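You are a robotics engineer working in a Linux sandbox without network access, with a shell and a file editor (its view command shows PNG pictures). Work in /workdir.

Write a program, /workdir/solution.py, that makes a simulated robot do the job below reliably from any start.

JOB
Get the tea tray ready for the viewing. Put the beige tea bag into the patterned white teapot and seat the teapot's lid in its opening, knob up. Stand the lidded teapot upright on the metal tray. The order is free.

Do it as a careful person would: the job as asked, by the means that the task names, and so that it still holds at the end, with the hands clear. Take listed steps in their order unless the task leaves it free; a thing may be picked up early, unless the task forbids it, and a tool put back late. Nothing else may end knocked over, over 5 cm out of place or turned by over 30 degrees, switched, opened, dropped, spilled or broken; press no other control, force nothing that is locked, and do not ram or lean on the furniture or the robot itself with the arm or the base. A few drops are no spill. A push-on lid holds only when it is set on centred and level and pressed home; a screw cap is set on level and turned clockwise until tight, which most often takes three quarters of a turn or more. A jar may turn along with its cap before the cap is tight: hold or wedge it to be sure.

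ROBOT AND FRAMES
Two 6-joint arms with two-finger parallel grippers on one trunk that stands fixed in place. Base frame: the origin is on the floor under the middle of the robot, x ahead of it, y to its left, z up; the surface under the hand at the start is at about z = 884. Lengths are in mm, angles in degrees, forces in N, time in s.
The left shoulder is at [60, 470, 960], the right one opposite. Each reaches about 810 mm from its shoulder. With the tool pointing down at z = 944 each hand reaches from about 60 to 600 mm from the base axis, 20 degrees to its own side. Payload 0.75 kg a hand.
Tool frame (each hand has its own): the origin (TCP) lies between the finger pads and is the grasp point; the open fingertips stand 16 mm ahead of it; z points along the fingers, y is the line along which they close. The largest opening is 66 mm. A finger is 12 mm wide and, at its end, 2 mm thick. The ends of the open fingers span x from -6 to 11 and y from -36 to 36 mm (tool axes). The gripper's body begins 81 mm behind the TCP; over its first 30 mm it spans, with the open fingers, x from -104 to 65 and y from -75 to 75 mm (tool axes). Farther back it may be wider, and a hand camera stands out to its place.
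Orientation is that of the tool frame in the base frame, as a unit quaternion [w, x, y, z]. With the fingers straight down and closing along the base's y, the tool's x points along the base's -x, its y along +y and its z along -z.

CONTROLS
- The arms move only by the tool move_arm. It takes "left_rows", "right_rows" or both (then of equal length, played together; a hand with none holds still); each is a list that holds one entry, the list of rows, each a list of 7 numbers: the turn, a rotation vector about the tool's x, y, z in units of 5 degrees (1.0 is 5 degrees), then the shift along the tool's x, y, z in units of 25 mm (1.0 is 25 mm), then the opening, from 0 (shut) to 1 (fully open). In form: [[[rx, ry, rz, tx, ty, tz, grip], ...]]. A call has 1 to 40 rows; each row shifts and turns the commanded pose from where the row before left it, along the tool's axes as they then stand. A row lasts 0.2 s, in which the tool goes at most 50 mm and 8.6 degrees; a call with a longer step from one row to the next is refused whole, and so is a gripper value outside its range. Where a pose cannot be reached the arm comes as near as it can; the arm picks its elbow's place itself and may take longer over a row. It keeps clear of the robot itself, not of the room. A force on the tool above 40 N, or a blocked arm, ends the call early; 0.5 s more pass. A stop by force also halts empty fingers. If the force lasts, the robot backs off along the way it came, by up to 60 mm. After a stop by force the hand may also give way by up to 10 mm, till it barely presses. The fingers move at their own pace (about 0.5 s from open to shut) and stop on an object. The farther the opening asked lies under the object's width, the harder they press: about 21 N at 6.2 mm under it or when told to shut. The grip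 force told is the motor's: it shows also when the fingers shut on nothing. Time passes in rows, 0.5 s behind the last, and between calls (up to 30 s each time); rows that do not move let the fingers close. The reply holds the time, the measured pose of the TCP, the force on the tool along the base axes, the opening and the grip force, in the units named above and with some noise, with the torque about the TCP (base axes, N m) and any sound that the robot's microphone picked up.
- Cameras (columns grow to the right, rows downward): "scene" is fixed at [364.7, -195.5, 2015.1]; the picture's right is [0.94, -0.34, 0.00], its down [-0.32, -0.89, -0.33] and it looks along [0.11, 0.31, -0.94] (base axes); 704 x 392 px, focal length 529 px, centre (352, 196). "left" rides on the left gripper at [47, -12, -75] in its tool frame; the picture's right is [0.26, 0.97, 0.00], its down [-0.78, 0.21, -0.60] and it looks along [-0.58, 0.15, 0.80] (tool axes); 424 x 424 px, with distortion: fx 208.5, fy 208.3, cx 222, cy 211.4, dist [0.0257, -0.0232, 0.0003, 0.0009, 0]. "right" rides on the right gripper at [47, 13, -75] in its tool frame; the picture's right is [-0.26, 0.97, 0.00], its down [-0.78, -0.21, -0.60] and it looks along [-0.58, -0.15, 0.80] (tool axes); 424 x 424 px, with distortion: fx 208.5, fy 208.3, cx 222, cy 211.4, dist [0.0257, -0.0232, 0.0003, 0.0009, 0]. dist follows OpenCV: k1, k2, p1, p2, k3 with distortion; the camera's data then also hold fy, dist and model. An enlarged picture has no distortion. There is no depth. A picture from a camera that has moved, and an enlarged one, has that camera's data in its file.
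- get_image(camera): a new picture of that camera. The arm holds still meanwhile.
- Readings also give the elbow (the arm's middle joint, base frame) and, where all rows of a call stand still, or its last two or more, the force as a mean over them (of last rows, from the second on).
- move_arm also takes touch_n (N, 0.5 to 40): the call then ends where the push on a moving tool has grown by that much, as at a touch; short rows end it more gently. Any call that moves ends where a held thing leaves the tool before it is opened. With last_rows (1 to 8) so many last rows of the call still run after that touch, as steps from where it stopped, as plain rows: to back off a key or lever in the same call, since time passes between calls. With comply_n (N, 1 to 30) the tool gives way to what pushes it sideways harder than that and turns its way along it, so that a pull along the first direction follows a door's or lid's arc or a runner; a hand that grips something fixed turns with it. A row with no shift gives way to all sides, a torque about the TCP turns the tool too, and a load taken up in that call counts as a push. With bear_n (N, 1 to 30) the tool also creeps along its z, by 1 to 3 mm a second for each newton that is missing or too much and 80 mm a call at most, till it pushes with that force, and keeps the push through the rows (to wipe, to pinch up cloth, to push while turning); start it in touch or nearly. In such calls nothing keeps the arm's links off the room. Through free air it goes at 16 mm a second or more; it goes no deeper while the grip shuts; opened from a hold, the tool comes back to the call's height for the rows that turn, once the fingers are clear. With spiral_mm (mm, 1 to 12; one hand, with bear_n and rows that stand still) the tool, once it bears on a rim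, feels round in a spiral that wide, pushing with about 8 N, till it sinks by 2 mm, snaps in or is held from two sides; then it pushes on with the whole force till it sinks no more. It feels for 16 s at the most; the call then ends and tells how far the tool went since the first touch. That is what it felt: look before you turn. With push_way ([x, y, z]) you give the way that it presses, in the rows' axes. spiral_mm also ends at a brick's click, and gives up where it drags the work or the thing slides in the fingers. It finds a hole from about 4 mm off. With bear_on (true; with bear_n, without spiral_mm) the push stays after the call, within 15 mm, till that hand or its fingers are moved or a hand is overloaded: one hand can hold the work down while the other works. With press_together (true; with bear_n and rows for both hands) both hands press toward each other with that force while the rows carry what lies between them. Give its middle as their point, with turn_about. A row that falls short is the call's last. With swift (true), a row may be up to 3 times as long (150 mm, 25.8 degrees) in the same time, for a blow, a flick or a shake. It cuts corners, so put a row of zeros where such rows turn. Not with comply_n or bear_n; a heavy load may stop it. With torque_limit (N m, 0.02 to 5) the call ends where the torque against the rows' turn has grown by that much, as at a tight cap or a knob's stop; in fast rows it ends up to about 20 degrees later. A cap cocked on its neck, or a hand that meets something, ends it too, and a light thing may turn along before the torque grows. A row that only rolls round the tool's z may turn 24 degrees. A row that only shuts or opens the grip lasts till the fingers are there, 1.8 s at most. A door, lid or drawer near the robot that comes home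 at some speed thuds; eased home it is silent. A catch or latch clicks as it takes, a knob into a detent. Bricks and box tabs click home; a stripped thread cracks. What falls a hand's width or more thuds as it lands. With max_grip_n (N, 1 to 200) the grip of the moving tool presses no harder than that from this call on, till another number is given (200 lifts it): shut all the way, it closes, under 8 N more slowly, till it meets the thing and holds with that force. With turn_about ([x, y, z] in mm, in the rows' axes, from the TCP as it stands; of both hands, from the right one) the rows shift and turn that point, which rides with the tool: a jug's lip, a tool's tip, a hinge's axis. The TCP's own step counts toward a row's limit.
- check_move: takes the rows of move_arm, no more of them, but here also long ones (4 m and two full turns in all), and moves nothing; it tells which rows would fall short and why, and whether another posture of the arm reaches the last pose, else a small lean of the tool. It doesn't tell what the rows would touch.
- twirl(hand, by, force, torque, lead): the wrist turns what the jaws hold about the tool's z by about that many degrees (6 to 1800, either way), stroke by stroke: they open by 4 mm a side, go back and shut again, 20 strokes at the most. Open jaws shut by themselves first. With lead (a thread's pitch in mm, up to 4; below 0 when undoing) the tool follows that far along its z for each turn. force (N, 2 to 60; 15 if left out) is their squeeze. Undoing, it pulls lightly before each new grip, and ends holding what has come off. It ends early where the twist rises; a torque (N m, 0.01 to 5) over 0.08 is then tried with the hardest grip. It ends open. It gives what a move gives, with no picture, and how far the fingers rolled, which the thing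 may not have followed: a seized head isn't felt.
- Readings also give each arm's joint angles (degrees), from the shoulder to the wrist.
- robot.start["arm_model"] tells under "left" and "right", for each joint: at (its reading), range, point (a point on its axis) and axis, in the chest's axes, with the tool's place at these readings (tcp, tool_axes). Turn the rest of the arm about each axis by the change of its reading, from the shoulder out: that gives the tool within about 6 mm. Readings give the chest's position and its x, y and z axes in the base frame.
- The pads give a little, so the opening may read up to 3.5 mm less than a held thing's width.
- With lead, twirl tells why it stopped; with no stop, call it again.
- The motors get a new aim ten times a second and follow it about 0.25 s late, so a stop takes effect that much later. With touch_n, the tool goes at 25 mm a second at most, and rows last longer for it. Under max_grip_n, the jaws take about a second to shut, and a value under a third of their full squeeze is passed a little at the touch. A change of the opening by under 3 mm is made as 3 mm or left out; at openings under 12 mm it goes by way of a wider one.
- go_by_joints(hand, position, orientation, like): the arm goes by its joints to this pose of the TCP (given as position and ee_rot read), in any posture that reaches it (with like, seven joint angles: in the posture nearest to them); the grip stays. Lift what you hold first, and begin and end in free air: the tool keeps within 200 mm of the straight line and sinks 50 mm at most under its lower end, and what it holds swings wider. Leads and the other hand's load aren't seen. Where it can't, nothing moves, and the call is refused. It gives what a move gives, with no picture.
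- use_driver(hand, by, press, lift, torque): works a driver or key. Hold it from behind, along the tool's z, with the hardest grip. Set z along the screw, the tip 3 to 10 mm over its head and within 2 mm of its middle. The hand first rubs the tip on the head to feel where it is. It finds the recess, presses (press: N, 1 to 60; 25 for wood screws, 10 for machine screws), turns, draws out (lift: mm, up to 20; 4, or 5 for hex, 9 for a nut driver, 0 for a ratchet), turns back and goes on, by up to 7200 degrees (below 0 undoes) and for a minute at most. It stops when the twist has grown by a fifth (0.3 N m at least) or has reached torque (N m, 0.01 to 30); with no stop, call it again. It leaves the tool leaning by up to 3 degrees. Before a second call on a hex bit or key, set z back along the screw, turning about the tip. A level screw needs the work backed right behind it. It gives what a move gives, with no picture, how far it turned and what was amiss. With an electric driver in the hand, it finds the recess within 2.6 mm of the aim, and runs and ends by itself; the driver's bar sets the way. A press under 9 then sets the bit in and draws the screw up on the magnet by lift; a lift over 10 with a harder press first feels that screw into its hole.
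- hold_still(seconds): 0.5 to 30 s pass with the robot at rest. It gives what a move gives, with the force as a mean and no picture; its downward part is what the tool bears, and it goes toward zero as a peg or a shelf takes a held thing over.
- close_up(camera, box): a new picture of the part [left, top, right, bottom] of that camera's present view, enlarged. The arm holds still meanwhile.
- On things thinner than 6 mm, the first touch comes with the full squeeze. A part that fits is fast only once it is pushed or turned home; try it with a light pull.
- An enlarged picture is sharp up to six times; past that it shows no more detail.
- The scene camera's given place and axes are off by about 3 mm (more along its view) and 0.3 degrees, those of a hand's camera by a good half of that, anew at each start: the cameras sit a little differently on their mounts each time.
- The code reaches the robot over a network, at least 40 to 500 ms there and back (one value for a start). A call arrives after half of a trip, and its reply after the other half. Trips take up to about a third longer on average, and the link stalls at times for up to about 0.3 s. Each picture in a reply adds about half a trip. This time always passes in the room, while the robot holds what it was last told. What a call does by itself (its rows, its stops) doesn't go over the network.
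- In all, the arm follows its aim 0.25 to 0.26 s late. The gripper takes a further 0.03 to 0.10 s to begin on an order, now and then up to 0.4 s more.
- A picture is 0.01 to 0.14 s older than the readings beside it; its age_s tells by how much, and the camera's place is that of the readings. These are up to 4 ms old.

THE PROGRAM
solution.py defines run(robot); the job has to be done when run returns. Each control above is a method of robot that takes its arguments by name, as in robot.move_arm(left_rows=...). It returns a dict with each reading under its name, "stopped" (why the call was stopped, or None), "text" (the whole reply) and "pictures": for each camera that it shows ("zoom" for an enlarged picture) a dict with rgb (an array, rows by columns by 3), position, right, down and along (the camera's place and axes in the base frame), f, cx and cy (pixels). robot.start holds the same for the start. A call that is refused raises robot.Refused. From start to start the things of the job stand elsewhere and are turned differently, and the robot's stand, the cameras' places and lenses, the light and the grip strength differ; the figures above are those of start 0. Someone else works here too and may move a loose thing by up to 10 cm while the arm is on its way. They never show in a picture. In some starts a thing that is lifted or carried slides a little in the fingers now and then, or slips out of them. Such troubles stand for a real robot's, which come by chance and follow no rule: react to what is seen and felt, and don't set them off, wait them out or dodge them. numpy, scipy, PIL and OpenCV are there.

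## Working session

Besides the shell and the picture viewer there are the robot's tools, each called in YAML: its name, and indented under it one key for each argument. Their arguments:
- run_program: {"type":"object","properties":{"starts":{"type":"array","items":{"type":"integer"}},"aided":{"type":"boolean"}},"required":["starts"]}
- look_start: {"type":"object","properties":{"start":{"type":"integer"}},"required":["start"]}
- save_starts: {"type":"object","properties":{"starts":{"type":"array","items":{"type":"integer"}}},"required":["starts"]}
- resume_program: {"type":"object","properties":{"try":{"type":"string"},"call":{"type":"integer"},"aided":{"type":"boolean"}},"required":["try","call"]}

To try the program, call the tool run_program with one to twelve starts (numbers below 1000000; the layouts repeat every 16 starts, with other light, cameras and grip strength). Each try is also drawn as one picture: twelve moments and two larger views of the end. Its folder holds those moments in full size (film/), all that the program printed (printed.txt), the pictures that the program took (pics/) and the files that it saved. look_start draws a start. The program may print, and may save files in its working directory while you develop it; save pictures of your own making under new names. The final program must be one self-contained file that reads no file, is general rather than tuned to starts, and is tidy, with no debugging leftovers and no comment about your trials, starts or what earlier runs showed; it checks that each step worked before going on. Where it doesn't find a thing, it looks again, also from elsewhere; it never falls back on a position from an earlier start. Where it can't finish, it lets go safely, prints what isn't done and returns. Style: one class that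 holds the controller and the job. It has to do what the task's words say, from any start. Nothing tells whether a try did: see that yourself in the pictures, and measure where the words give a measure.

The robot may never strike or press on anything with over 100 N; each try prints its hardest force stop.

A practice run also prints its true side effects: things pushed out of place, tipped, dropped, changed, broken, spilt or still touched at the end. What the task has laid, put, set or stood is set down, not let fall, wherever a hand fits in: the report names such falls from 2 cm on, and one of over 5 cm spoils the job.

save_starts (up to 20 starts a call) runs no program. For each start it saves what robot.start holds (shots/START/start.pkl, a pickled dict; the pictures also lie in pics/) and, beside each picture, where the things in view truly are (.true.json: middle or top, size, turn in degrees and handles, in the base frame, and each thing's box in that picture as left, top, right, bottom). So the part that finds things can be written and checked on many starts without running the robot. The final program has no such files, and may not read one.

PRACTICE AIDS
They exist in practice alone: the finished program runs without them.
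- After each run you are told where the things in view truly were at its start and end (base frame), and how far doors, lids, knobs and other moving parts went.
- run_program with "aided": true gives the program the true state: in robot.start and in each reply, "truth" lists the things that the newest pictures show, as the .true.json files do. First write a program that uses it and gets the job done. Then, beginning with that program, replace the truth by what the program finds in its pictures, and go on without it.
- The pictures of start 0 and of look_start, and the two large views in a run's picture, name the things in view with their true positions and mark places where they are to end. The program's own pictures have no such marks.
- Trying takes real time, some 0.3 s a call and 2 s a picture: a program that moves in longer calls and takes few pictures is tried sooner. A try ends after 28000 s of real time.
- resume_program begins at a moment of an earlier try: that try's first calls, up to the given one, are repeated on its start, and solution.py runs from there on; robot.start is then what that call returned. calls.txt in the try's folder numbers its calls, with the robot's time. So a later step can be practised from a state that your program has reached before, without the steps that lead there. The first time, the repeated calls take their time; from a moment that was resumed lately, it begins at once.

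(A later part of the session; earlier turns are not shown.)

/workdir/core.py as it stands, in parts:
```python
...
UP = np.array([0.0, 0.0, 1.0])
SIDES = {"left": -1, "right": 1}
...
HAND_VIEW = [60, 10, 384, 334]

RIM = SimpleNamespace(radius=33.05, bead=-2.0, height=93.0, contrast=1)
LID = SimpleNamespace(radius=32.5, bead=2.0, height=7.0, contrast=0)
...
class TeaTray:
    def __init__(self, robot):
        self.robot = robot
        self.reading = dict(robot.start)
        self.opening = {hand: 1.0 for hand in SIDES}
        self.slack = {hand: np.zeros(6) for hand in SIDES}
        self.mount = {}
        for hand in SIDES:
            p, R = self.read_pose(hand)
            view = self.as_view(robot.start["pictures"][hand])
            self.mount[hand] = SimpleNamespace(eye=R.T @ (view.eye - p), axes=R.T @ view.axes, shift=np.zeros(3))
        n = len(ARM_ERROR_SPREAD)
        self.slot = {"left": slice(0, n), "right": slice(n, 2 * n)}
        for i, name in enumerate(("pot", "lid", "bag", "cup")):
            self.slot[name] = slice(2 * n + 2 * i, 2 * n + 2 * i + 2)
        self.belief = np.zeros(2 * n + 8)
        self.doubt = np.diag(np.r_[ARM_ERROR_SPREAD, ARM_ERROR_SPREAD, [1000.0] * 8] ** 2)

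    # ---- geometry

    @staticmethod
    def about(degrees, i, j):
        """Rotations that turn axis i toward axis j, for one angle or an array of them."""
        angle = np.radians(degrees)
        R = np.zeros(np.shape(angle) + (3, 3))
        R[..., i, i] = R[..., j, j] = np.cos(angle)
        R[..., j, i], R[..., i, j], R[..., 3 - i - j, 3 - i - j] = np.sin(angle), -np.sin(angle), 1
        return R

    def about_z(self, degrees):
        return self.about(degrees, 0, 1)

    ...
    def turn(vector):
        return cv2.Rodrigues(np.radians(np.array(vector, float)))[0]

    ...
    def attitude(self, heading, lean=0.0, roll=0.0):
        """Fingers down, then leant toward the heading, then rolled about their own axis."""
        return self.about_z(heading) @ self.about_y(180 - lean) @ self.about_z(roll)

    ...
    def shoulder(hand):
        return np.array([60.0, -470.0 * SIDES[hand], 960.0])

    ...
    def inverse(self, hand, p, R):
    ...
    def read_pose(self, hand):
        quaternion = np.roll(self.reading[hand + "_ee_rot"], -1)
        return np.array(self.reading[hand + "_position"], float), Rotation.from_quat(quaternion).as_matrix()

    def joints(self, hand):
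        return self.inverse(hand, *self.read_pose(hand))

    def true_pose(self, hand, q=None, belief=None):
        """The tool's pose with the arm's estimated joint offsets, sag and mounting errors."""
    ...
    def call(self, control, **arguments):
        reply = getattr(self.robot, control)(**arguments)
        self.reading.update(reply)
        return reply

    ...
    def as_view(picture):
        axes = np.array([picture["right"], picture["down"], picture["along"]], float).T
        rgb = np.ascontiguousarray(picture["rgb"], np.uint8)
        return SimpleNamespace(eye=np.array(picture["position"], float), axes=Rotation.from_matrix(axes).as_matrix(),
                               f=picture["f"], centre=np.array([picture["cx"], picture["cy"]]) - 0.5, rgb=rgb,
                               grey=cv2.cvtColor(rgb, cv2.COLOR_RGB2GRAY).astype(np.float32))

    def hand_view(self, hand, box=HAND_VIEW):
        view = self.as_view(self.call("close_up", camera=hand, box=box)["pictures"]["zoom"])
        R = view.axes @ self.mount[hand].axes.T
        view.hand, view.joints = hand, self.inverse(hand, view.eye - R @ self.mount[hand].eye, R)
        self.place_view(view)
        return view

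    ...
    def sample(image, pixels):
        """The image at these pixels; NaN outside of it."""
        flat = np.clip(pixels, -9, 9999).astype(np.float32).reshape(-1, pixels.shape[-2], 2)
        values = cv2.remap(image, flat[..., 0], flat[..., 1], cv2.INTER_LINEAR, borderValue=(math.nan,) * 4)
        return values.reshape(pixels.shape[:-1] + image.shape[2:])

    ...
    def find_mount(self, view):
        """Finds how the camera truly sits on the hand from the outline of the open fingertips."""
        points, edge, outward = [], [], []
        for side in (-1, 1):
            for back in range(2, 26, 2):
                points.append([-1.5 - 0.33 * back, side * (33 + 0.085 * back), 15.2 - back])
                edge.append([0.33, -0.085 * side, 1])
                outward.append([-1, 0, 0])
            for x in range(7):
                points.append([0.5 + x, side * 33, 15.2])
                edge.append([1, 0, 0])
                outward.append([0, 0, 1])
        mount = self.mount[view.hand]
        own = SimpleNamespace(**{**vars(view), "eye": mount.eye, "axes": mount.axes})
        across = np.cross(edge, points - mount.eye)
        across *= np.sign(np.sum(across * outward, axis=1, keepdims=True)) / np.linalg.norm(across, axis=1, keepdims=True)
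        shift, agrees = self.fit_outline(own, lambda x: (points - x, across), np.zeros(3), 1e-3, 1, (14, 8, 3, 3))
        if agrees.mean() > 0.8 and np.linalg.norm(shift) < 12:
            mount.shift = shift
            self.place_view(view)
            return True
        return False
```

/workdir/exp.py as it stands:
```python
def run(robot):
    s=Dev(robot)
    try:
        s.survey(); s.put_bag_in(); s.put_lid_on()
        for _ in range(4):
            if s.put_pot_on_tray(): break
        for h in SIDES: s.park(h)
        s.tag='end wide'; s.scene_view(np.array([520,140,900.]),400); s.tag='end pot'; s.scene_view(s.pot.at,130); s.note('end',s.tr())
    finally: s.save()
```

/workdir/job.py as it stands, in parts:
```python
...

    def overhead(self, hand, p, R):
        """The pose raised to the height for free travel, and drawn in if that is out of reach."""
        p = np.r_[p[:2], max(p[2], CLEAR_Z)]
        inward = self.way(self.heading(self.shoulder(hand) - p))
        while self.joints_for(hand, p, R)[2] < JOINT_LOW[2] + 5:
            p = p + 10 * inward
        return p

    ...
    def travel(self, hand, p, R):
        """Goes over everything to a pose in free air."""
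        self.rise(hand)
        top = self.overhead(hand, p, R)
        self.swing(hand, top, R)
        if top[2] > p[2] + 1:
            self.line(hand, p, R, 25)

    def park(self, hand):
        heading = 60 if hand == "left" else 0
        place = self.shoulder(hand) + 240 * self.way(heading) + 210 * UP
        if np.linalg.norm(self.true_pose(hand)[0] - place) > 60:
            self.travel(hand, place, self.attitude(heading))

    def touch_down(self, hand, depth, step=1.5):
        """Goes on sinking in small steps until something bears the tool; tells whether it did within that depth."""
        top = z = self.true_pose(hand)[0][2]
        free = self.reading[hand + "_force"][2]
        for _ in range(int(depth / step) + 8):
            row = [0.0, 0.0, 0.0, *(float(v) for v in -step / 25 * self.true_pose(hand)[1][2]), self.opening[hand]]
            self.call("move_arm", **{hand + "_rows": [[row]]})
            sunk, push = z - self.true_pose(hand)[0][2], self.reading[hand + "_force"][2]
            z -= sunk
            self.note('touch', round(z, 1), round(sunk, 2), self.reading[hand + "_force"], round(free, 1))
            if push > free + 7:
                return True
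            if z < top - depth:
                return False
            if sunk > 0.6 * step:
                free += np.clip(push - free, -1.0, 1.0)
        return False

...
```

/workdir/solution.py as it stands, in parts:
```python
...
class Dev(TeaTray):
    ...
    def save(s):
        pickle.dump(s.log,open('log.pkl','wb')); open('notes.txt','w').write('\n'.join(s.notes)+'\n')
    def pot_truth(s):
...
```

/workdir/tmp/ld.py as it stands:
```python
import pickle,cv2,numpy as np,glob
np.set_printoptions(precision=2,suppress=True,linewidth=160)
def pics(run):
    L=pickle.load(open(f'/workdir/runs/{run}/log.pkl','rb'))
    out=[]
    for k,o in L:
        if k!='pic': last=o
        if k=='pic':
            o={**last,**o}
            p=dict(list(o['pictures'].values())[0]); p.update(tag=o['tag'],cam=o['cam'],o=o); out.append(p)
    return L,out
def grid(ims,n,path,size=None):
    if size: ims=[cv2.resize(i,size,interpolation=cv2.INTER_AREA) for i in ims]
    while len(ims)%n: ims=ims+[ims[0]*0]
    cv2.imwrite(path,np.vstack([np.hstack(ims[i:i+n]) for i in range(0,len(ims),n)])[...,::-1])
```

View /workdir/tmp/a.png

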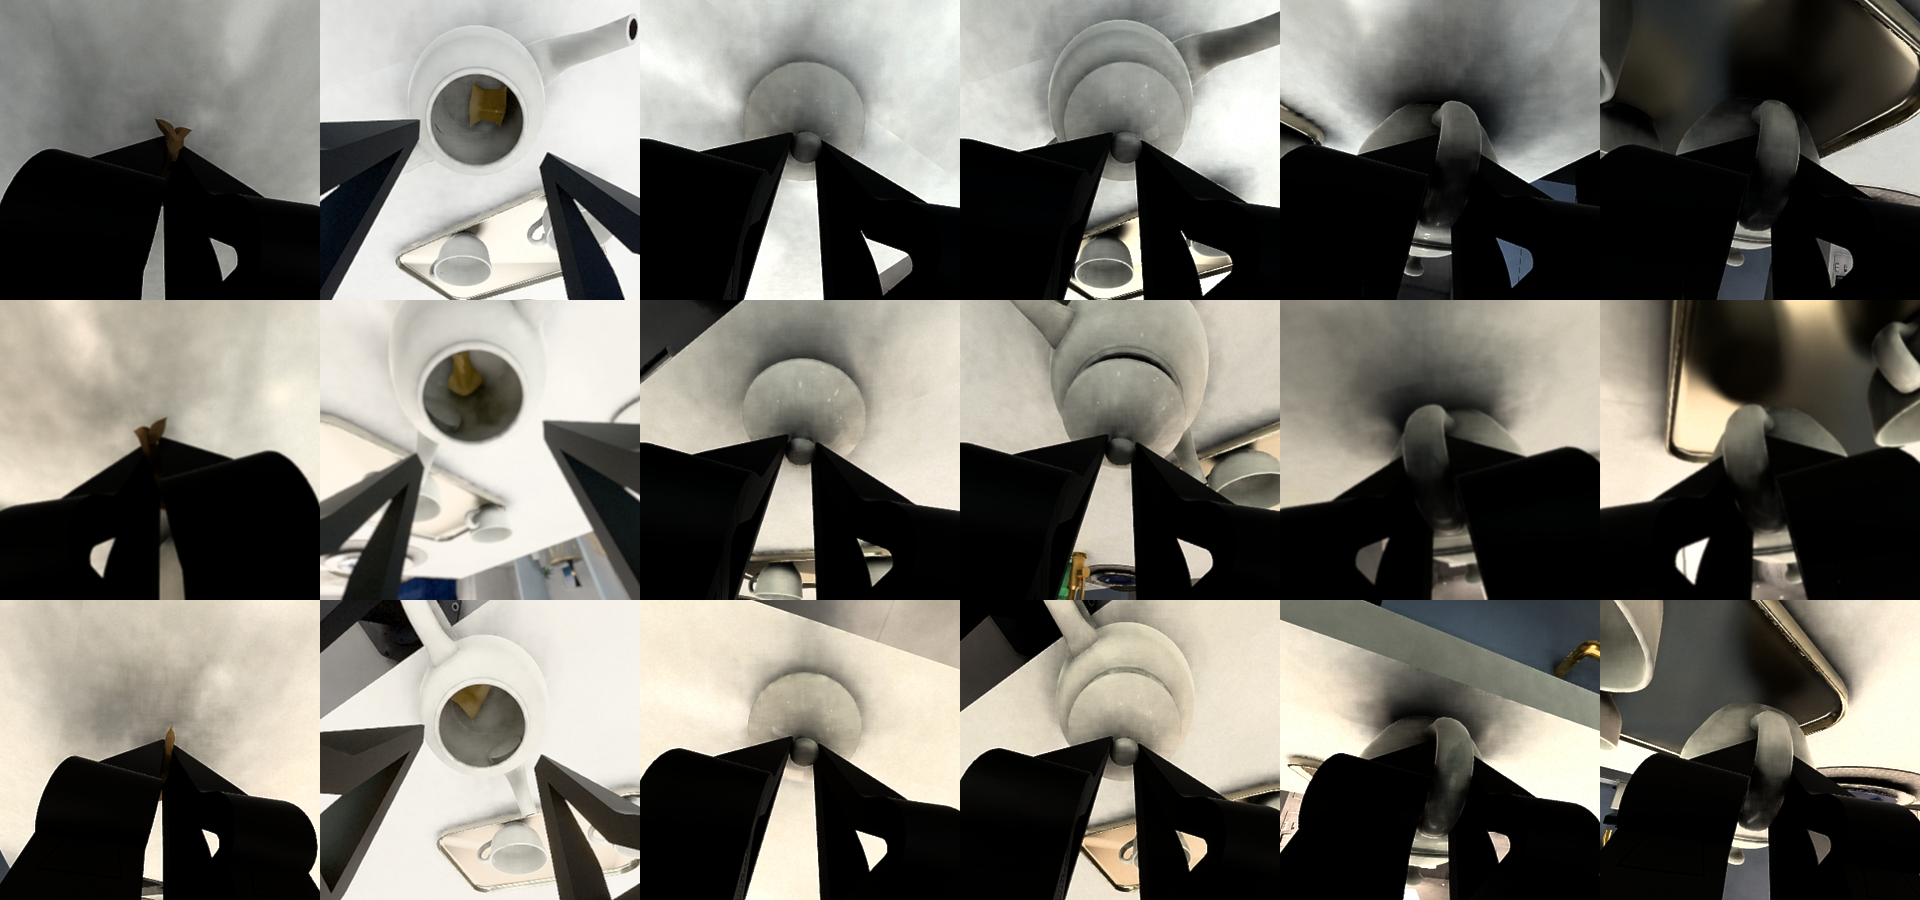

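```bash
cd /workdir && mkdir -p old && cp core.py job.py dev.py exp.py old/ && python3 - <<'E'
src=open('core.py').read()
head,rest=src.split("    # ---- pictures\n")
open('core.py','w').write(head.rstrip()+"\n")
E
cat > sight.py <<'E'

    # ---- pictures

    @staticmethod
    def as_view(picture, camera):
        axes = np.array([picture["right"], picture["down"], picture["along"]], float).T
        rgb = np.ascontiguousarray(picture["rgb"], np.uint8)
        return SimpleNamespace(camera=camera, eye=np.array(picture["position"], float), f=picture["f"],
                               axes=Rotation.from_matrix(axes).as_matrix(), rgb=rgb.astype(np.float32),
                               centre=np.array([picture["cx"], picture["cy"]]) - 0.5,
                               grey=cv2.cvtColor(rgb, cv2.COLOR_RGB2GRAY).astype(np.float32))

    def view(self, camera, point=None, reach=None):
        """A new picture, enlarged to show reach mm all round the point if one is given."""
        whole = self.as_view(self.robot.start["pictures"][camera], camera)
        size = np.array(whole.grey.shape[::-1])
        box = np.r_[0, 0, size]
        if camera in SIDES:
            whole.joints = self.joints(camera)
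            self.place_view(whole)
        if point is not None:
            half = size / 2 * np.clip(2 * reach * whole.f / np.linalg.norm(point - whole.eye) / size[1], 1 / 6, 1)
            middle = np.clip(self.project(whole, point), half, size - half)
            box = np.r_[middle - half, middle + half].round()
        return self.close_up(camera, box)

    def close_up(self, camera, box=HAND_VIEW):
        view = self.as_view(self.call("close_up", camera=camera, box=[int(v) for v in box])["pictures"]["zoom"], camera)
        if camera in SIDES:
            R = view.axes @ self.mount[camera].axes.T
            view.joints = self.inverse(camera, view.eye - R @ self.mount[camera].eye, R)
            self.place_view(view)
        return view

    def place_view(self, view):
        mount = self.mount[view.camera]
        view.pose = p, R = self.true_pose(view.camera, view.joints)
        view.eye, view.axes = p + R @ (mount.eye + mount.shift), R @ mount.axes

    @staticmethod
    def project(view, points):
        d = (points - view.eye) @ view.axes
        return d[..., :2] / np.maximum(d[..., 2:], 1e-3) * view.f + view.centre

    @staticmethod
    def sample(image, pixels):
        """The image at these pixels; NaN outside of it."""
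        flat = np.clip(pixels, -9, 9999).astype(np.float32).reshape(-1, pixels.shape[-2], 2)
        values = cv2.remap(image, flat[..., 0], flat[..., 1], cv2.INTER_LINEAR, borderValue=(math.nan,) * 4)
        return values.reshape(pixels.shape[:-1] + image.shape[2:])

    @staticmethod
    def lattice(reach, step):
        steps = step * np.arange(-round(reach / step), round(reach / step) + 1)
        return np.stack(np.meshgrid(steps, steps, [0.0]), axis=-1)[:, :, 0]

    # ---- outlines in pictures

    def outline(self, view, shape, at, lean=np.eye(3), gap=3.0):
        """The edges of a turned shape as the view sees them: points and outward ways, in the shape's own axes."""
        eye = lean.T @ (view.eye - at)
        hull = np.array(shape.hull).reshape(-1, 3)
        points, ways = [], []
        for i, (radius, height, bead) in enumerate(shape.hull + shape.rings):
            count = max(int(2 * np.pi * (radius + bead) / gap), 24)
            spoke = self.way(np.arange(count) * 360 / count)
            ring = radius * spoke + height * UP
            outward = self.unit(np.cross(np.cross(UP, spoke), eye - ring))
            ring += bead * outward
            seen = np.ones(count, bool)
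            if i < len(hull):
                support = np.c_[np.linalg.norm(outward[:, :2], axis=1), outward[:, 2], np.ones(count)] @ hull.T
                seen = np.sum(ring * outward, axis=1) > support.max(axis=1) - 0.15
            points.append(ring[seen])
            ways.append(outward[seen])
        return np.vstack(points), np.vstack(ways)

    def tray_outline(self, yaw):
        quarter = self.way(np.array([0] * 8 + [22, 45, 68] + [90] * 12))
        points = TRAY_CORNER * quarter + np.r_[TRAY_SIZE - TRAY_CORNER, TRAY_RIM]
        points[:8, 1] *= (np.arange(8) + 0.5) / 8
        points[11:, 0] *= (np.arange(12) + 0.5) / 12
        mirrors = np.array([[x, y, 1] for x in (-1, 1) for y in (-1, 1)])[:, None]
        return [(part * mirrors).reshape(-1, 3) @ self.about_z(yaw).T for part in (points, quarter)]

    def across(self, view, points, outward):
        """Pixels of an outline's points and their outward ways in the picture."""
        at = self.project(view, points)
        return at, self.unit(self.project(view, points + 0.1 * outward) - at)

    @staticmethod
    def grain(view, blur, signed=False):
        """The way of the brightness slope, whatever its size, as a complex number; squared unless its sign counts."""
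        grey = cv2.GaussianBlur(view.grey, (0, 0), 0.8)
        slope = (cv2.Sobel(grey, -1, 1, 0) + 1j * cv2.Sobel(grey, -1, 0, 1)) / 8
        field = (slope / np.hypot(np.abs(slope), 2 * np.median(np.abs(slope)) + 0.4)) ** (2 - signed)
        if view.camera in SIDES and not signed:
            field *= cv2.erode(view.grey, np.ones((5, 5))) > 0.25 * np.percentile(view.grey, 90)
        return cv2.GaussianBlur(np.dstack([field.real, field.imag]).astype(np.float32), (0, 0), max(blur, 0.3))

    def agreement(self, view, grain, points, outward, shifts=np.zeros((1, 3)), signed=False):
        """How well the grain runs along an outline, for each of its shifts: about 0 by chance, 1 at best."""
        normal = (self.across(view, points, outward)[1] @ [1, 1j]) ** (2 - signed)
        field = np.nan_to_num(self.sample(grain, self.project(view, points + shifts[:, None])))
        return (field[..., 0] @ normal.real + field[..., 1] @ normal.imag) / len(points)

    def seek(self, view, shape, near, reach, step):
        """Places for an upright shape within reach of a point, as (score, place) with the best first."""
        grain = self.grain(view, 0.4 * step * view.f / np.linalg.norm(near - view.eye), shape.signed)
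        cell = self.lattice(min(7 * step, reach), step).reshape(-1, 3)
        found = []
        for middle in near + self.lattice(reach, 15 * step + 0.1).reshape(-1, 3):
            if np.isfinite(self.sample(view.grey, self.project(view, middle + cell[:, None] + 40 * UP))).any():
                points, outward = self.outline(view, shape, middle, gap=5.0)
                score = self.agreement(view, grain, middle + points, outward, cell, shape.signed)
                found.append((score.max(), middle + cell[score.argmax()]))
        found.sort(key=lambda pair: -pair[0])
        return [(score, at) for i, (score, at) in enumerate(found[:40])
                if all(np.linalg.norm(at - other) > 30 for _, other in found[:i])]

    def edges(self, view, points, outward, reach, signed):
        """Seeks the strongest edge across each point; if signed, one that is brighter on its outer side."""
        at, normal = self.across(view, points, outward)
        along = normal[:, ::-1] * [-1, 1]
        steps = np.arange(-reach - 2, reach + 2.01, 0.5)
        profile = np.mean([self.sample(view.grey, (at + k * along)[:, None] + steps[:, None] * normal[:, None])
                           for k in range(-2, 3)], axis=0)
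        slope = np.nan_to_num(2 * gaussian_filter1d(profile, 2.0, axis=1, order=1, mode="nearest"))
        slope = slope if signed else np.abs(slope)
        best = slope[:, 4:-4].argmax(axis=1) + 4
        before, peak, after = (slope[np.arange(len(best)), best + k] for k in (-1, 0, 1))
        offset = steps[best] + 0.5 * np.clip(0.5 * (before - after) / np.minimum(before - 2 * peak + after, -1e-6), -1, 1)
        return at + offset[:, None] * normal, normal, peak, profile.min(axis=1)

    def fit_outline(self, view, outline, firmness, signed, reaches):
        """Fits outline(x) -> (points, outward ways) to the picture's edges. Gives x and the share that agrees."""
        x = np.zeros(len(firmness))
        finger = 0.25 * np.percentile(view.grey, 90) if view.camera in SIDES and not signed else -1
        for reach in reaches:
            found, normal, strength, darkest = self.edges(view, *outline(x), reach, signed)
            used = (strength > 0.6) & (darkest > finger)

            def gaps(x):
                return np.sum((self.project(view, outline(x)[0]) - found) * normal, axis=1)

            x = least_squares(lambda x: np.r_[gaps(x)[used], x * firmness], x, loss="cauchy", f_scale=0.4, max_nfev=30).x
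        return x, np.mean(used & (np.abs(gaps(x)) < 0.7))

    def fit(self, view, shape, at, lean=np.eye(3), rise=0.02, tilt=0.02, reaches=(6, 4, 2, 2)):
        """Fits a turned shape; rise and tilt hold its height and lean back. Its first ring is the pivot."""
        points, outward = self.outline(view, shape, at, lean, 2.0)
        pivot = shape.rings[0][1] * UP

        def pose(x):
            R = self.turn([x[3], x[4], 0]) @ lean
            return at + x[:3] + (lean - R) @ pivot, R

        def placed(x):
            p, R = pose(x)
            return p + points @ R.T, outward @ R.T

        x, share = self.fit_outline(view, placed, np.array([1e-3, 1e-3, rise, tilt, tilt]), shape.signed, reaches)
        p, R = pose(x)
        score = self.agreement(view, self.grain(view, 0.8, shape.signed), *placed(x), signed=shape.signed)[0]
        return SimpleNamespace(at=p, lean=R, top=p + R @ pivot, share=share, score=score)

    def find_mount(self, view):
        """Finds how the camera truly sits on the hand from the outline of the open fingertips."""
        points, edge, outward = [], [], []
        for side in (-1, 1):
            for back in range(2, 26, 2):
                points.append([-1.5 - 0.33 * back, side * (33 + 0.085 * back), 15.2 - back])
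                edge.append([0.33, -0.085 * side, 1])
                outward.append([-1, 0, 0])
            for x in range(7):
                points.append([0.5 + x, side * 33, 15.2])
                edge.append([1, 0, 0])
                outward.append([0, 0, 1])
        mount = self.mount[view.camera]
        own = SimpleNamespace(**{**vars(view), "eye": mount.eye, "axes": mount.axes})
        across = self.unit(np.cross(edge, points - mount.eye))
        across *= np.sign(np.sum(across * outward, axis=1, keepdims=True))
        shift, share = self.fit_outline(own, lambda x: (points - x, across), np.full(3, 1e-3), True, (14, 8, 3, 3))
        if share > 0.8 and np.linalg.norm(shift) < 12:
            mount.shift = shift
            self.place_view(view)
E
python3 - <<'E'
s=open('/workdir/core.py').read()
a=s.index("RIM = SimpleNamespace"); b=s.index("CLEAR_Z")
s=s[:a]+'''# Turned shapes, as rings of (radius, height, bead); of the hull's rings only the skyline shows.
BELLY = [(radius - 3, 6.0 + 8 * i, 3.0) for i, radius in
         enumerate((42.3, 46.7, 50.6, 54.3, 55.6, 56.2, 55.9, 54.5, 52.2, 49.9, 42.5))]
POT_HEIGHT, SPOUT_OUT, LID_SEAT, KNOB_HEIGHT, CUP_HEIGHT = 93.0, 98.5, 88.0, 28.0, 62.0
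OPEN_POT = SimpleNamespace(hull=[], rings=[(33.05, POT_HEIGHT, -2.0)], signed=True)
LID = SimpleNamespace(hull=[], rings=[(34.1, 8.1, 0.2), (4.25, 29.6, 3.0)], signed=False)
LIDDED_POT = SimpleNamespace(hull=BELLY, rings=[(r, z + LID_SEAT, bead) for r, z, bead in LID.rings], signed=False)
CUP = SimpleNamespace(hull=[], rings=[(41.5, 60.5, -1.5), (41.5, 60.5, 1.5)], signed=False)
TRAY_SIZE, TRAY_FLAT = np.array([178.0, 118.0]), np.array([165.0, 105.0])
TRAY_CORNER, TRAY_FLOOR, TRAY_RIM = 35.0, 4.0, 14.0
'''+s[b:]
s=s.replace('''self.as_view(robot.start["pictures"][hand])''','''self.as_view(robot.start["pictures"][hand], hand)''')
s=s.replace('''    @staticmethod
    def wrap(degrees):
        return (degrees + 180) % 360 - 180
''','''    @staticmethod
    def unit(vectors):
        return vectors / (np.linalg.norm(vectors, axis=-1, keepdims=True) + 1e-12)
''')
open('/workdir/core.py','w').write(s)
E
cat > tmp/off.py <<'E'
import sys; sys.path.insert(0,'/workdir')
from ld import *
import os,json,time,types
from types import SimpleNamespace as NS
core=types.ModuleType('core'); sys.modules['core']=core
exec(''.join(open('/workdir/'+f).read() for f in os.environ.get('PARTS','core.py sight.py things.py job.py').split() if os.path.exists('/workdir/'+f)),core.__dict__)
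from core import *
def ctrl(L): return core.TeaTray(NS(start=L[0][1]))
def hview(s,p):
    o=p['o']; h=p['cam']; s.belief=o['belief'].copy(); s.reading.update(o)
    for k in o['shift']: s.mount[k].shift=o['shift'][k]
    v=s.as_view(p,h)
    if h!='scene':
        R=v.axes@s.mount[h].axes.T; v.joints=s.inverse(h,v.eye-R@s.mount[h].eye,R); s.place_view(v)
    return v
def plane(s,v,c,u,w,r0,r1,z0,z1,res=.2,gam=1):
    a,b=np.meshgrid(np.arange(r0,r1,res),np.arange(z1,z0,-res))
    uv=s.project(v,c+a[...,None]*u+b[...,None]*w).astype(np.float32); im=cv2.remap(v.rgb,uv[...,0],uv[...,1],cv2.INTER_CUBIC).clip(0,255)
    return (255*(im/255.)**gam).astype(np.uint8)
def show(v,g=2): return (255*(v.rgb/255.)**g).astype(np.uint8).copy()
def dots(s,v,im,P,col=(255,0,0),r=0):
    for u in s.project(v,np.reshape(P,(-1,3))): cv2.circle(im,tuple(int(round(k)) for k in u.clip(-99,9999)),r,col,-1 if r<2 else 1)
def way(a): return np.array([np.cos(np.radians(a)),np.sin(np.radians(a)),0])
def truth(T):
    yaw=T['teapot']['yaw']; o=NS(pot=np.r_[T['teapot']['centre'][:2],T['teapot']['centre'][2]-47]+2.8*way(yaw),yaw=yaw)
    if 'tea tray' in T:
        o.tray_yaw=ty=T['tea tray']['yaw']; o.tray=np.array(T['tea tray']['top']); o.cups=[o.tray+x*way(ty)+y*way(ty+90) for x,y in((-145,-80),(30,-85))]
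    if 'teapot lid' in T: o.lid=np.array(T['teapot lid']['centre'])-[0,0,16]
    if 'tea bag' in T: o.bag=np.r_[T['tea bag']['centre'][:2],885]
    return o
def layout(i):
    T={}
    for k in (i,i%16,i%16+16):
      for f in glob.glob(f'/workdir/shots/{k}/pics/*.true.json'):
        for t in json.load(open(f))['things']: T.setdefault(t['name'],t)
    return truth(T)
def fresh(i=0): return core.TeaTray(NS(start=pickle.load(open(f'/workdir/shots/{i}/start.pkl','rb'))))
def runs(*pre): return [r for r in sorted(os.listdir('/workdir/runs')) if r.startswith(pre) and os.path.exists(f'/workdir/runs/{r}/log.pkl')]
E
cat > tmp/q1.py <<'E'
from off import *
def rank(F,c):
    d=[np.linalg.norm((a-c)[:2]) for _,a in F]; k=[i for i,x in enumerate(d) if x<14]
    oth=[sc for (sc,a),x in zip(F,d) if x>=14]
    return ('%d %.2f/%.2f e%2.0f'%(k[0],F[k[0]][0],oth[0],d[k[0]])) if k else '-  -- /%.2f    '%oth[0]
for i in range(36):
    s=fresh(i); T=layout(i); v=s.as_view(s.robot.start['pictures']['scene'],'scene'); t=time.time()
    mid=np.array([450,130,885.])
    a=rank(s.seek(v,OPEN_POT,mid,480,4),T.pot); b=rank(s.seek(v,LID,mid,480,3),T.lid)
    F=s.seek(v,CUP,T.tray,200,3)
    print(i,round(v.f),'pot',a,'| lid',b,'| cups',[round(sc,2) for sc,_ in F[:4]],[round(min(np.linalg.norm(a-c) for c in T.cups)) for _,a in F[:2]],round(time.time()-t,1))
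E
cd tmp && PARTS="core.py sight.py" python3 q1.py | sed 's/np.float64//g; s/np.float32//g'
```

```text
0 529 pot 0 0.95/0.72 e 3 | lid 1 0.39/0.60 e14 | cups [(0.84), (0.82), (0.5), (0.29)] [3, 3] 0.5
1 458 pot 0 0.97/0.86 e 4 | lid -  -- /0.65     | cups [(0.84), (0.79), (0.36), (0.34)] [7, 6] 0.5
2 500 pot 0 0.98/0.71 e 5 | lid 3 0.45/0.65 e 5 | cups [(0.84), (0.79), (0.43), (0.38)] [5, 4] 0.5
3 368 pot 0 0.99/0.80 e 7 | lid 1 0.53/0.65 e10 | cups [(0.89), (0.84), (0.33), (0.3)] [9, 6] 0.5
4 538 pot 0 0.96/0.80 e 5 | lid 1 0.52/0.60 e 7 | cups [(0.82), (0.78), (0.33), (0.33)] [3, 3] 0.5
5 538 pot 0 0.97/0.83 e 6 | lid 1 0.56/0.62 e 7 | cups [(0.84), (0.82), (0.63), (0.32)] [1, 3] 0.5
6 458 pot 0 0.99/0.86 e 3 | lid 2 0.46/0.67 e 4 | cups [(0.85), (0.8), (0.42), (0.3)] [3, 4] 0.5
7 478 pot 3 0.65/0.82 e 5 | lid 0 0.53/0.53 e 6 | cups [(0.81), (0.77), (0.36), (0.35)] [7, 5] 0.5
8 484 pot 0 0.98/0.68 e 8 | lid -  -- /0.72     | cups [(0.78), (0.76), (0.37), (0.34)] [8, 5] 0.5
9 482 pot 0 0.99/0.80 e 5 | lid 2 0.58/0.64 e11 | cups [(0.86), (0.85), (0.38), (0.37)] [10, 10] 0.5
10 422 pot 0 0.99/0.78 e 3 | lid 2 0.49/0.64 e11 | cups [(0.8), (0.77), (0.35), (0.32)] [3, 11] 0.5
11 372 pot 8 0.61/0.73 e10 | lid 7 0.33/0.47 e 7 | cups [(0.79), (0.72), (0.37), (0.32)] [7, 9] 0.6
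12 499 pot 0 0.96/0.79 e 2 | lid 1 0.43/0.62 e13 | cups [(0.81), (0.76), (0.4), (0.35)] [2, 2] 0.5
13 538 pot 0 0.95/0.75 e 3 | lid 5 0.30/0.65 e 6 | cups [(0.82), (0.73), (0.42), (0.32)] [6, 4] 0.5
14 485 pot 0 0.99/0.79 e 9 | lid 11 0.38/0.64 e10 | cups [(0.76), (0.64), (0.4), (0.39)] [10, 13] 0.5
15 538 pot 0 0.96/0.79 e 8 | lid 1 0.49/0.61 e 7 | cups [(0.85), (0.8), (0.36), (0.32)] [7, 8] 0.5
16 470 pot 0 0.99/0.80 e 8 | lid -  -- /0.69     | cups [(0.8), (0.75), (0.37), (0.33)] [9, 7] 0.5
17 356 pot 0 0.99/0.81 e 6 | lid 1 0.62/0.65 e 5 | cups [(0.79), (0.77), (0.35), (0.29)] [7, 7] 0.6
18 374 pot 0 0.99/0.76 e 6 | lid 2 0.49/0.82 e 9 | cups [(0.86), (0.76), (0.36), (0.35)] [8, 3] 0.6
19 526 pot 0 0.97/0.83 e 8 | lid 1 0.57/0.64 e10 | cups [(0.86), (0.81), (0.39), (0.33)] [9, 10] 0.5
20 538 pot 0 0.97/0.75 e14 | lid -  -- /0.67     | cups [(0.8), (0.79), (0.37), (0.36)] [15, 13] 0.5
21 441 pot 0 0.98/0.87 e 0 | lid 2 0.48/0.59 e 3 | cups [(0.81), (0.81), (0.46), (0.37)] [7, 3] 0.5
22 424 pot 0 0.99/0.77 e 3 | lid 1 0.61/0.72 e12 | cups [(0.83), (0.82), (0.36), (0.33)] [3, 3] 0.6
23 315 pot 0 0.99/0.87 e 7 | lid 0 0.64/0.63 e 7 | cups [(0.85), (0.83), (0.38), (0.36)] [11, 9] 0.6
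24 422 pot 0 0.99/0.77 e 6 | lid 1 0.57/0.65 e14 | cups [(0.82), (0.8), (0.36), (0.34)] [7, 6] 0.5
25 501 pot 0 0.99/0.85 e 3 | lid 1 0.46/0.66 e11 | cups [(0.78), (0.78), (0.39), (0.39)] [2, 0] 0.5
26 474 pot 0 0.97/0.72 e 3 | lid 1 0.44/0.64 e11 | cups [(0.81), (0.79), (0.44), (0.35)] [7, 6] 0.5
27 491 pot 0 0.98/0.88 e 5 | lid 5 0.39/0.70 e 5 | cups [(0.82), (0.78), (0.36), (0.36)] [1, 2] 0.6
28 529 pot 0 0.99/0.87 e10 | lid -  -- /0.66     | cups [(0.81), (0.8), (0.44), (0.33)] [11, 12] 0.5
29 525 pot 0 0.97/0.71 e 7 | lid 1 0.57/0.65 e 8 | cups [(0.78), (0.74), (0.32), (0.29)] [9, 4] 0.5
30 452 pot 0 0.99/0.75 e 6 | lid -  -- /0.66     | cups [(0.8), (0.78), (0.47), (0.35)] [8, 6] 0.6
31 392 pot 0 0.99/0.92 e 6 | lid -  -- /0.69     | cups [(0.87), (0.87), (0.3), (0.28)] [7, 6] 0.6
32 455 pot 0 0.99/0.84 e 6 | lid 3 0.43/0.67 e11 | cups [(0.8), (0.77), (0.32), (0.32)] [6, 6] 0.5
33 341 pot 0 0.99/0.86 e 4 | lid 2 0.52/0.65 e 3 | cups [(0.89), (0.84), (0.32), (0.32)] [5, 4] 0.6
34 442 pot 0 0.99/0.86 e 5 | lid 4 0.38/0.64 e 7 | cups [(0.78), (0.75), (0.32), (0.32)] [8, 9] 0.6
35 488 pot 0 0.99/0.77 e 4 | lid 1 0.52/0.61 e11 | cups [(0.83), (0.8), (0.38), (0.33)] [5, 3] 0.6
```

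```bash
cd /workdir && cat > dev.py <<'E'

import pickle
np.set_printoptions(precision=1,suppress=True,linewidth=160)
class Dev(TeaTray):
    def __init__(s,robot):
        s.log=[('start',robot.start)]; s.T={}; s.tag=''; s.notes=[]
        s.eat(robot.start)
        super().__init__(robot)
    def eat(s,o):
        for t in o.get('truth',[]) or []:
            if t['name']=='teacup':
                s.T['cups']=[c for c in s.T.get('cups',[]) if np.linalg.norm(np.subtract(c['centre'],t['centre']))>60]+[t]
            else: s.T.setdefault(t['name'],{}).update(t)
    def call(s,control,**a):
        o=super().call(control,**a); s.eat(o)
        s.log.append(('pic' if o.get('pictures') else 'move',dict(o,tag=s.tag,cam=a.get('camera'),args=a,belief=s.belief.copy(),shift={h:m.shift for h,m in s.mount.items()},T=pickle.loads(pickle.dumps(s.T)))))
        if o.get('stopped'): s.note('   STOP',o['stopped'])
        return o
    def note(s,*a): s.notes.append(' '.join(str(x) for x in ('#%d'%(len(s.log)-1),)+a))
    def save(s):
        pickle.dump(s.log,open('log.pkl','wb')); open('notes.txt','w').write('\n'.join(s.notes)+'\n')
E
cat > exp.py <<'E'
def run(robot):
    s=Dev(robot)
    try:
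        for h in SIDES: s.park(h)
        s.tag='full'; s.view('scene'); s.tag='wide'; s.view('scene',np.array([520,140,900.]),400)
        for n,k,r in(('pot','teapot',130),('lid','teapot lid',60),('bag','tea bag',60)):
            s.tag=n; s.view('scene',np.array(s.T[k]['centre']),r)
        s.tag='tray'; s.view('scene',np.array(s.T['tea tray']['top']),230)
        s.tag='tile'; s.view('scene',np.array([400,380,885.]),240)
        for h,hs in (('left',(5,-30,-60)),('right',(35,))):
            for a in hs:
                s.travel(h,s.shoulder(h)+290*s.way(a)+170*UP,s.attitude(a)); s.tag='station'; s.view(h)
            s.park(h)
    finally: s.save()
E
python3 - <<'E'
j=open('/workdir/old/job.py').read()
a=j.index("    def overhead"); b=j.index("    def touch_down")
open('/workdir/tmp/mini.py','w').write("\n"+j[a:b])
E
cat core.py sight.py tmp/mini.py dev.py exp.py > solution.py; rm -rf runs/002* runs/003* runs/005* runs/006* runs/007* runs/008*; df -h /workdir | tail -1
```

```text
/dev/vda        252G  2.0G   80G   3% /
```

run_program:
  starts: [16,20,28,30,31,1,35,23,33,18,5,22]
  aided: true

```text
start 16: the program ran to its end; ended at 35 s after 18 calls; force stops 0; side effects: none; picture: runs/012_start16/film.png
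truly, at the start (base frame, mm): tea bag middle [450.0, -20.0, 890.0]; teapot middle [440.0, 143.0, 932.0], turned 51.0 degrees; teapot lid middle [464.0, 381.0, 901.0], turned -86.0 degrees; tea tray top [707.0, 120.0, 889.0], turned 90.0 degrees
truly, at the end (base frame, mm): tea bag middle [450.0, -20.0, 890.0]; teapot middle [440.0, 143.0, 932.0], turned 51.0 degrees; teapot lid middle [464.0, 381.0, 901.0], turned -86.0 degrees; tea tray top [707.0, 120.0, 889.0], turned 90.0 degrees
truly, parts that move: top island drawer slides from 0 (shut) to 424 (open) mm: 0 at the start, 0 to 0 on the way, 0 at the end; dishwasher program dial turns from 0 (shut) to 240 (open) degrees: 0 at the start, 0 to 0 on the way, 0 at the end

start 20: the program ran to its end; ended at 28 s after 18 calls; force stops 0; side effects: none; picture: runs/012_start20/film.png
truly, at the start (base frame, mm): tea bag middle [400.0, 30.0, 890.0]; teapot middle [385.0, 194.0, 932.0], turned -169.0 degrees; teapot lid middle [364.0, 352.0, 901.0], turned 140.0 degrees; tea tray top [652.0, 216.0, 889.0], turned -90.0 degrees; teacup middle [572.0, 349.0, 920.0], turned -90.0 degrees; teacup middle [567.0, 174.0, 920.0], turned -90.0 degrees
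truly, at the end (base frame, mm): tea bag middle [400.0, 30.0, 890.0]; teapot middle [385.0, 194.0, 932.0], turned -169.0 degrees; teapot lid middle [364.0, 352.0, 901.0], turned 140.0 degrees; tea tray top [652.0, 216.0, 889.0], turned -90.0 degrees
truly, parts that move: top island drawer slides from 0 (shut) to 424 (open) mm: 0 at the start, 0 to 0 on the way, 0 at the end; dishwasher program dial turns from 0 (shut) to 240 (open) degrees: 0 at the start, 0 to 0 on the way, 0 at the end

start 28: the program ran to its end; ended at 33 s after 18 calls; force stops 0; side effects: none; picture: runs/012_start28/film.png
truly, at the start (base frame, mm): tea bag middle [400.0, -70.0, 890.0]; teapot middle [346.0, 139.0, 932.0], turned -146.0 degrees; teapot lid middle [341.0, 441.0, 901.0], turned -13.0 degrees; tea tray top [648.0, 58.0, 889.0], turned -109.0 degrees; teacup middle [614.0, 210.0, 920.0], turned -108.0 degrees; teacup middle [555.0, 45.0, 920.0], turned -109.0 degrees
truly, at the end (base frame, mm): tea bag middle [400.0, -70.0, 890.0]; teapot middle [346.0, 139.0, 932.0], turned -146.0 degrees; teapot lid middle [341.0, 441.0, 901.0], turned -13.0 degrees; tea tray top [648.0, 58.0, 889.0], turned -109.0 degrees
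truly, parts that move: top island drawer slides from 0 (shut) to 424 (open) mm: 0 at the start, 0 to 0 on the way, 0 at the end; dishwasher program dial turns from 0 (shut) to 240 (open) degrees: 0 at the start, 0 to 0 on the way, 0 at the end

start 30: the program ran to its end; ended at 28 s after 18 calls; force stops 0; side effects: none; picture: runs/012_start30/film.png
truly, at the start (base frame, mm): tea bag middle [400.0, -20.0, 890.0]; teapot middle [351.0, 148.0, 932.0], turned 117.0 degrees; teapot lid middle [342.0, 452.0, 901.0], turned 125.0 degrees; tea tray top [653.0, 140.0, 889.0], turned 119.0 degrees
truly, at the end (base frame, mm): tea bag middle [400.0, -20.0, 890.0]; teapot middle [351.0, 148.0, 932.0], turned 117.0 degrees; teapot lid middle [342.0, 452.0, 901.0], turned 125.0 degrees; tea tray top [653.0, 140.0, 889.0], turned 119.0 degrees
truly, parts that move: top island drawer slides from 0 (shut) to 424 (open) mm: 0 at the start, 0 to 0 on the way, 0 at the end; dishwasher program dial turns from 0 (shut) to 240 (open) degrees: 0 at the start, 0 to 0 on the way, 0 at the end

start 31: the program ran to its end; ended at 28 s after 18 calls; force stops 0; side effects: none; picture: runs/012_start31/film.png
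truly, at the start (base frame, mm): tea bag middle [350.0, -20.0, 890.0]; teapot middle [284.0, 145.0, 932.0], turned 127.0 degrees; teapot lid middle [328.0, 357.0, 901.0], turned -105.0 degrees; tea tray top [567.0, 111.0, 889.0], turned -87.0 degrees; teacup middle [481.0, 240.0, 920.0], turned -87.0 degrees; teacup middle [484.0, 66.0, 920.0], turned -88.0 degrees; tea tray middle [567.0, 111.0, 893.0], turned -87.0 degrees
truly, at the end (base frame, mm): tea bag middle [350.0, -20.0, 890.0]; teapot middle [284.0, 145.0, 932.0], turned 127.0 degrees; teapot lid middle [328.0, 357.0, 901.0], turned -105.0 degrees; tea tray top [567.0, 111.0, 889.0], turned -87.0 degrees
truly, parts that move: tap lever turns from 0 (shut) to 50 (open) degrees: 0 at the start, 0 to 0 on the way, 0 at the end

start 1: the program ran to its end; ended at 32 s after 18 calls; force stops 0; side effects: none; picture: runs/012_start1/film.png
truly, at the start (base frame, mm): tea bag middle [400.0, -220.0, 890.0]; teapot middle [381.0, 41.0, 932.0], turned -79.0 degrees; teapot lid middle [439.0, 389.0, 901.0], turned 100.0 degrees; tea tray top [652.0, 83.0, 889.0], turned 79.0 degrees
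truly, at the end (base frame, mm): tea bag middle [400.0, -220.0, 890.0]; teapot middle [381.0, 41.0, 932.0], turned -79.0 degrees; teapot lid middle [439.0, 389.0, 901.0], turned 100.0 degrees; tea tray top [652.0, 83.0, 889.0], turned 79.0 degrees
truly, parts that move: top island drawer slides from 0 (shut) to 424 (open) mm: 0 at the start, 0 to 0 on the way, 0 at the end; dishwasher program dial turns from 0 (shut) to 240 (open) degrees: 0 at the start, 0 to 0 on the way, 0 at the end

start 35: the program ran to its end; ended at 34 s after 18 calls; force stops 0; side effects: none; picture: runs/012_start35/film.png
truly, at the start (base frame, mm): tea bag middle [400.0, -120.0, 890.0]; teapot middle [397.0, 12.0, 932.0], turned -175.0 degrees; teapot lid middle [311.0, 235.0, 901.0], turned 136.0 degrees; tea tray top [666.0, 75.0, 889.0], turned -94.0 degrees; teacup middle [578.0, 40.0, 920.0], turned -95.0 degrees; teacup middle [596.0, 213.0, 920.0], turned -94.0 degrees
truly, at the end (base frame, mm): tea bag middle [400.0, -120.0, 890.0]; teapot middle [397.0, 12.0, 932.0], turned -175.0 degrees; teapot lid middle [311.0, 235.0, 901.0], turned 136.0 degrees; tea tray top [666.0, 75.0, 889.0], turned -94.0 degrees
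truly, parts that move: top island drawer slides from 0 (shut) to 424 (open) mm: 0 at the start, 0 to 0 on the way, 0 at the end; dishwasher program dial turns from 0 (shut) to 240 (open) degrees: 0 at the start, 0 to 0 on the way, 0 at the end

start 23: the program ran to its end; ended at 34 s after 19 calls; force stops 0; side effects: none; picture: runs/012_start23/film.png
truly, at the start (base frame, mm): tea bag middle [400.0, -220.0, 890.0]; teapot middle [318.0, -43.0, 932.0], turned 77.0 degrees; teapot lid middle [356.0, 352.0, 901.0], turned -24.0 degrees; tea tray top [664.0, -76.0, 889.0], turned -71.0 degrees; teacup middle [544.0, 23.0, 920.0], turned -71.0 degrees; teacup middle [598.0, -144.0, 920.0], turned -72.0 degrees
truly, at the end (base frame, mm): tea bag middle [400.0, -220.0, 890.0]; teapot middle [318.0, -43.0, 932.0], turned 77.0 degrees; teapot lid middle [356.0, 352.0, 901.0], turned -24.0 degrees; tea tray top [664.0, -76.0, 889.0], turned -71.0 degrees
truly, parts that move: top island drawer slides from 0 (shut) to 424 (open) mm: 0 at the start, 0 to 0 on the way, 0 at the end; dishwasher program dial turns from 0 (shut) to 240 (open) degrees: 0 at the start, 0 to 0 on the way, 0 at the end

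start 33: the program ran to its end; ended at 33 s after 19 calls; force stops 0; side effects: none; picture: runs/012_start33/film.png
truly, at the start (base frame, mm): tea bag middle [400.0, -220.0, 890.0]; teapot middle [381.0, 41.0, 932.0], turned -79.0 degrees; teapot lid middle [439.0, 389.0, 901.0], turned 100.0 degrees; tea tray top [652.0, 83.0, 889.0], turned 79.0 degrees
truly, at the end (base frame, mm): tea bag middle [400.0, -220.0, 890.0]; teapot middle [381.0, 41.0, 932.0], turned -79.0 degrees; teapot lid middle [439.0, 389.0, 901.0], turned 100.0 degrees; tea tray top [652.0, 83.0, 889.0], turned 79.0 degrees
truly, parts that move: top island drawer slides from 0 (shut) to 424 (open) mm: 0 at the start, 0 to 0 on the way, 0 at the end; dishwasher program dial turns from 0 (shut) to 240 (open) degrees: 0 at the start, 0 to 0 on the way, 0 at the end

start 18: the program ran to its end; ended at 28 s after 18 calls; force stops 0; side effects: none; picture: runs/012_start18/film.png
truly, at the start (base frame, mm): tea bag middle [450.0, -170.0, 890.0]; teapot middle [434.0, 64.0, 932.0], turned 72.0 degrees; teapot lid middle [419.0, 431.0, 901.0], turned -39.0 degrees; tea tray top [689.0, 216.0, 889.0], turned -92.0 degrees; teacup middle [603.0, 177.0, 920.0], turned -92.0 degrees
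truly, at the end (base frame, mm): tea bag middle [450.0, -170.0, 890.0]; teapot middle [434.0, 64.0, 932.0], turned 72.0 degrees; teapot lid middle [419.0, 431.0, 901.0], turned -39.0 degrees; tea tray top [689.0, 216.0, 889.0], turned -92.0 degrees
truly, parts that move: top island drawer slides from 0 (shut) to 424 (open) mm: 0 at the start, 0 to 0 on the way, 0 at the end; dishwasher program dial turns from 0 (shut) to 240 (open) degrees: 0 at the start, 0 to 0 on the way, 0 at the end

start 5: the program ran to its end; ended at 31 s after 18 calls; force stops 0; side effects: none; picture: runs/012_start5/film.png
truly, at the start (base frame, mm): tea bag middle [400.0, -120.0, 890.0]; teapot middle [368.0, 64.0, 932.0], turned 50.0 degrees; teapot lid middle [453.0, 276.0, 901.0], turned 111.0 degrees; tea tray top [659.0, 178.0, 889.0], turned 98.0 degrees
truly, at the end (base frame, mm): tea bag middle [400.0, -120.0, 890.0]; teapot middle [368.0, 64.0, 932.0], turned 50.0 degrees; teapot lid middle [453.0, 276.0, 901.0], turned 111.0 degrees; tea tray top [659.0, 178.0, 889.0], turned 98.0 degrees
truly, parts that move: top island drawer slides from 0 (shut) to 424 (open) mm: 0 at the start, 0 to 0 on the way, 0 at the end; dishwasher program dial turns from 0 (shut) to 240 (open) degrees: 0 at the start, 0 to 0 on the way, 0 at the end

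start 22: the program ran to its end; ended at 35 s after 18 calls; force stops 0; side effects: none; picture: runs/012_start22/film.png
truly, at the start (base frame, mm): tea bag middle [400.0, -120.0, 890.0]; teapot middle [334.0, 170.0, 932.0], turned -106.0 degrees; teapot lid middle [383.0, 465.0, 901.0], turned 120.0 degrees; tea tray top [673.0, 122.0, 889.0], turned 98.0 degrees
truly, at the end (base frame, mm): tea bag middle [400.0, -120.0, 890.0]; teapot middle [334.0, 170.0, 932.0], turned -106.0 degrees; teapot lid middle [383.0, 465.0, 901.0], turned 120.0 degrees; tea tray top [673.0, 122.0, 889.0], turned 98.0 degrees
truly, parts that move: top island drawer slides from 0 (shut) to 424 (open) mm: 0 at the start, 0 to 0 on the way, 0 at the end; dishwasher program dial turns from 0 (shut) to 240 (open) degrees: 0 at the start, 0 to 0 on the way, 0 at the end
```

```bash
cd /workdir/tmp && cat > q2.py <<'E'
from off import *
ims=[]
for r in runs('004','010','011','012'):
    L,P=pics(r); s=ctrl(L); p=[p for p in P if p['tag']=='pot'][0]; p['o'].setdefault('belief',s.belief); p['o'].setdefault('shift',{})
    v=hview(s,p); T=truth(p['o']['T']) if 'T' in p['o'] else layout(int(r.split('start')[1]))
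    at=s.seek(v,OPEN_POT,T.pot,20,1.5)[0][1]; f=s.fit(v,OPEN_POT,at,rise=3,tilt=3)
    im=plane(s,v,f.top,way(T.yaw),way(T.yaw+90),-120,110,-62,62,.62,1.5); cv2.putText(im,'%s %.2f %.2f'%(r[9:],f.share,f.score),(2,12),0,.45,(255,0,0)); ims.append(im)
grid(ims,5,'a.png')
E
PARTS="core.py sight.py" python3 q2.py
```

```text
(no output)
```

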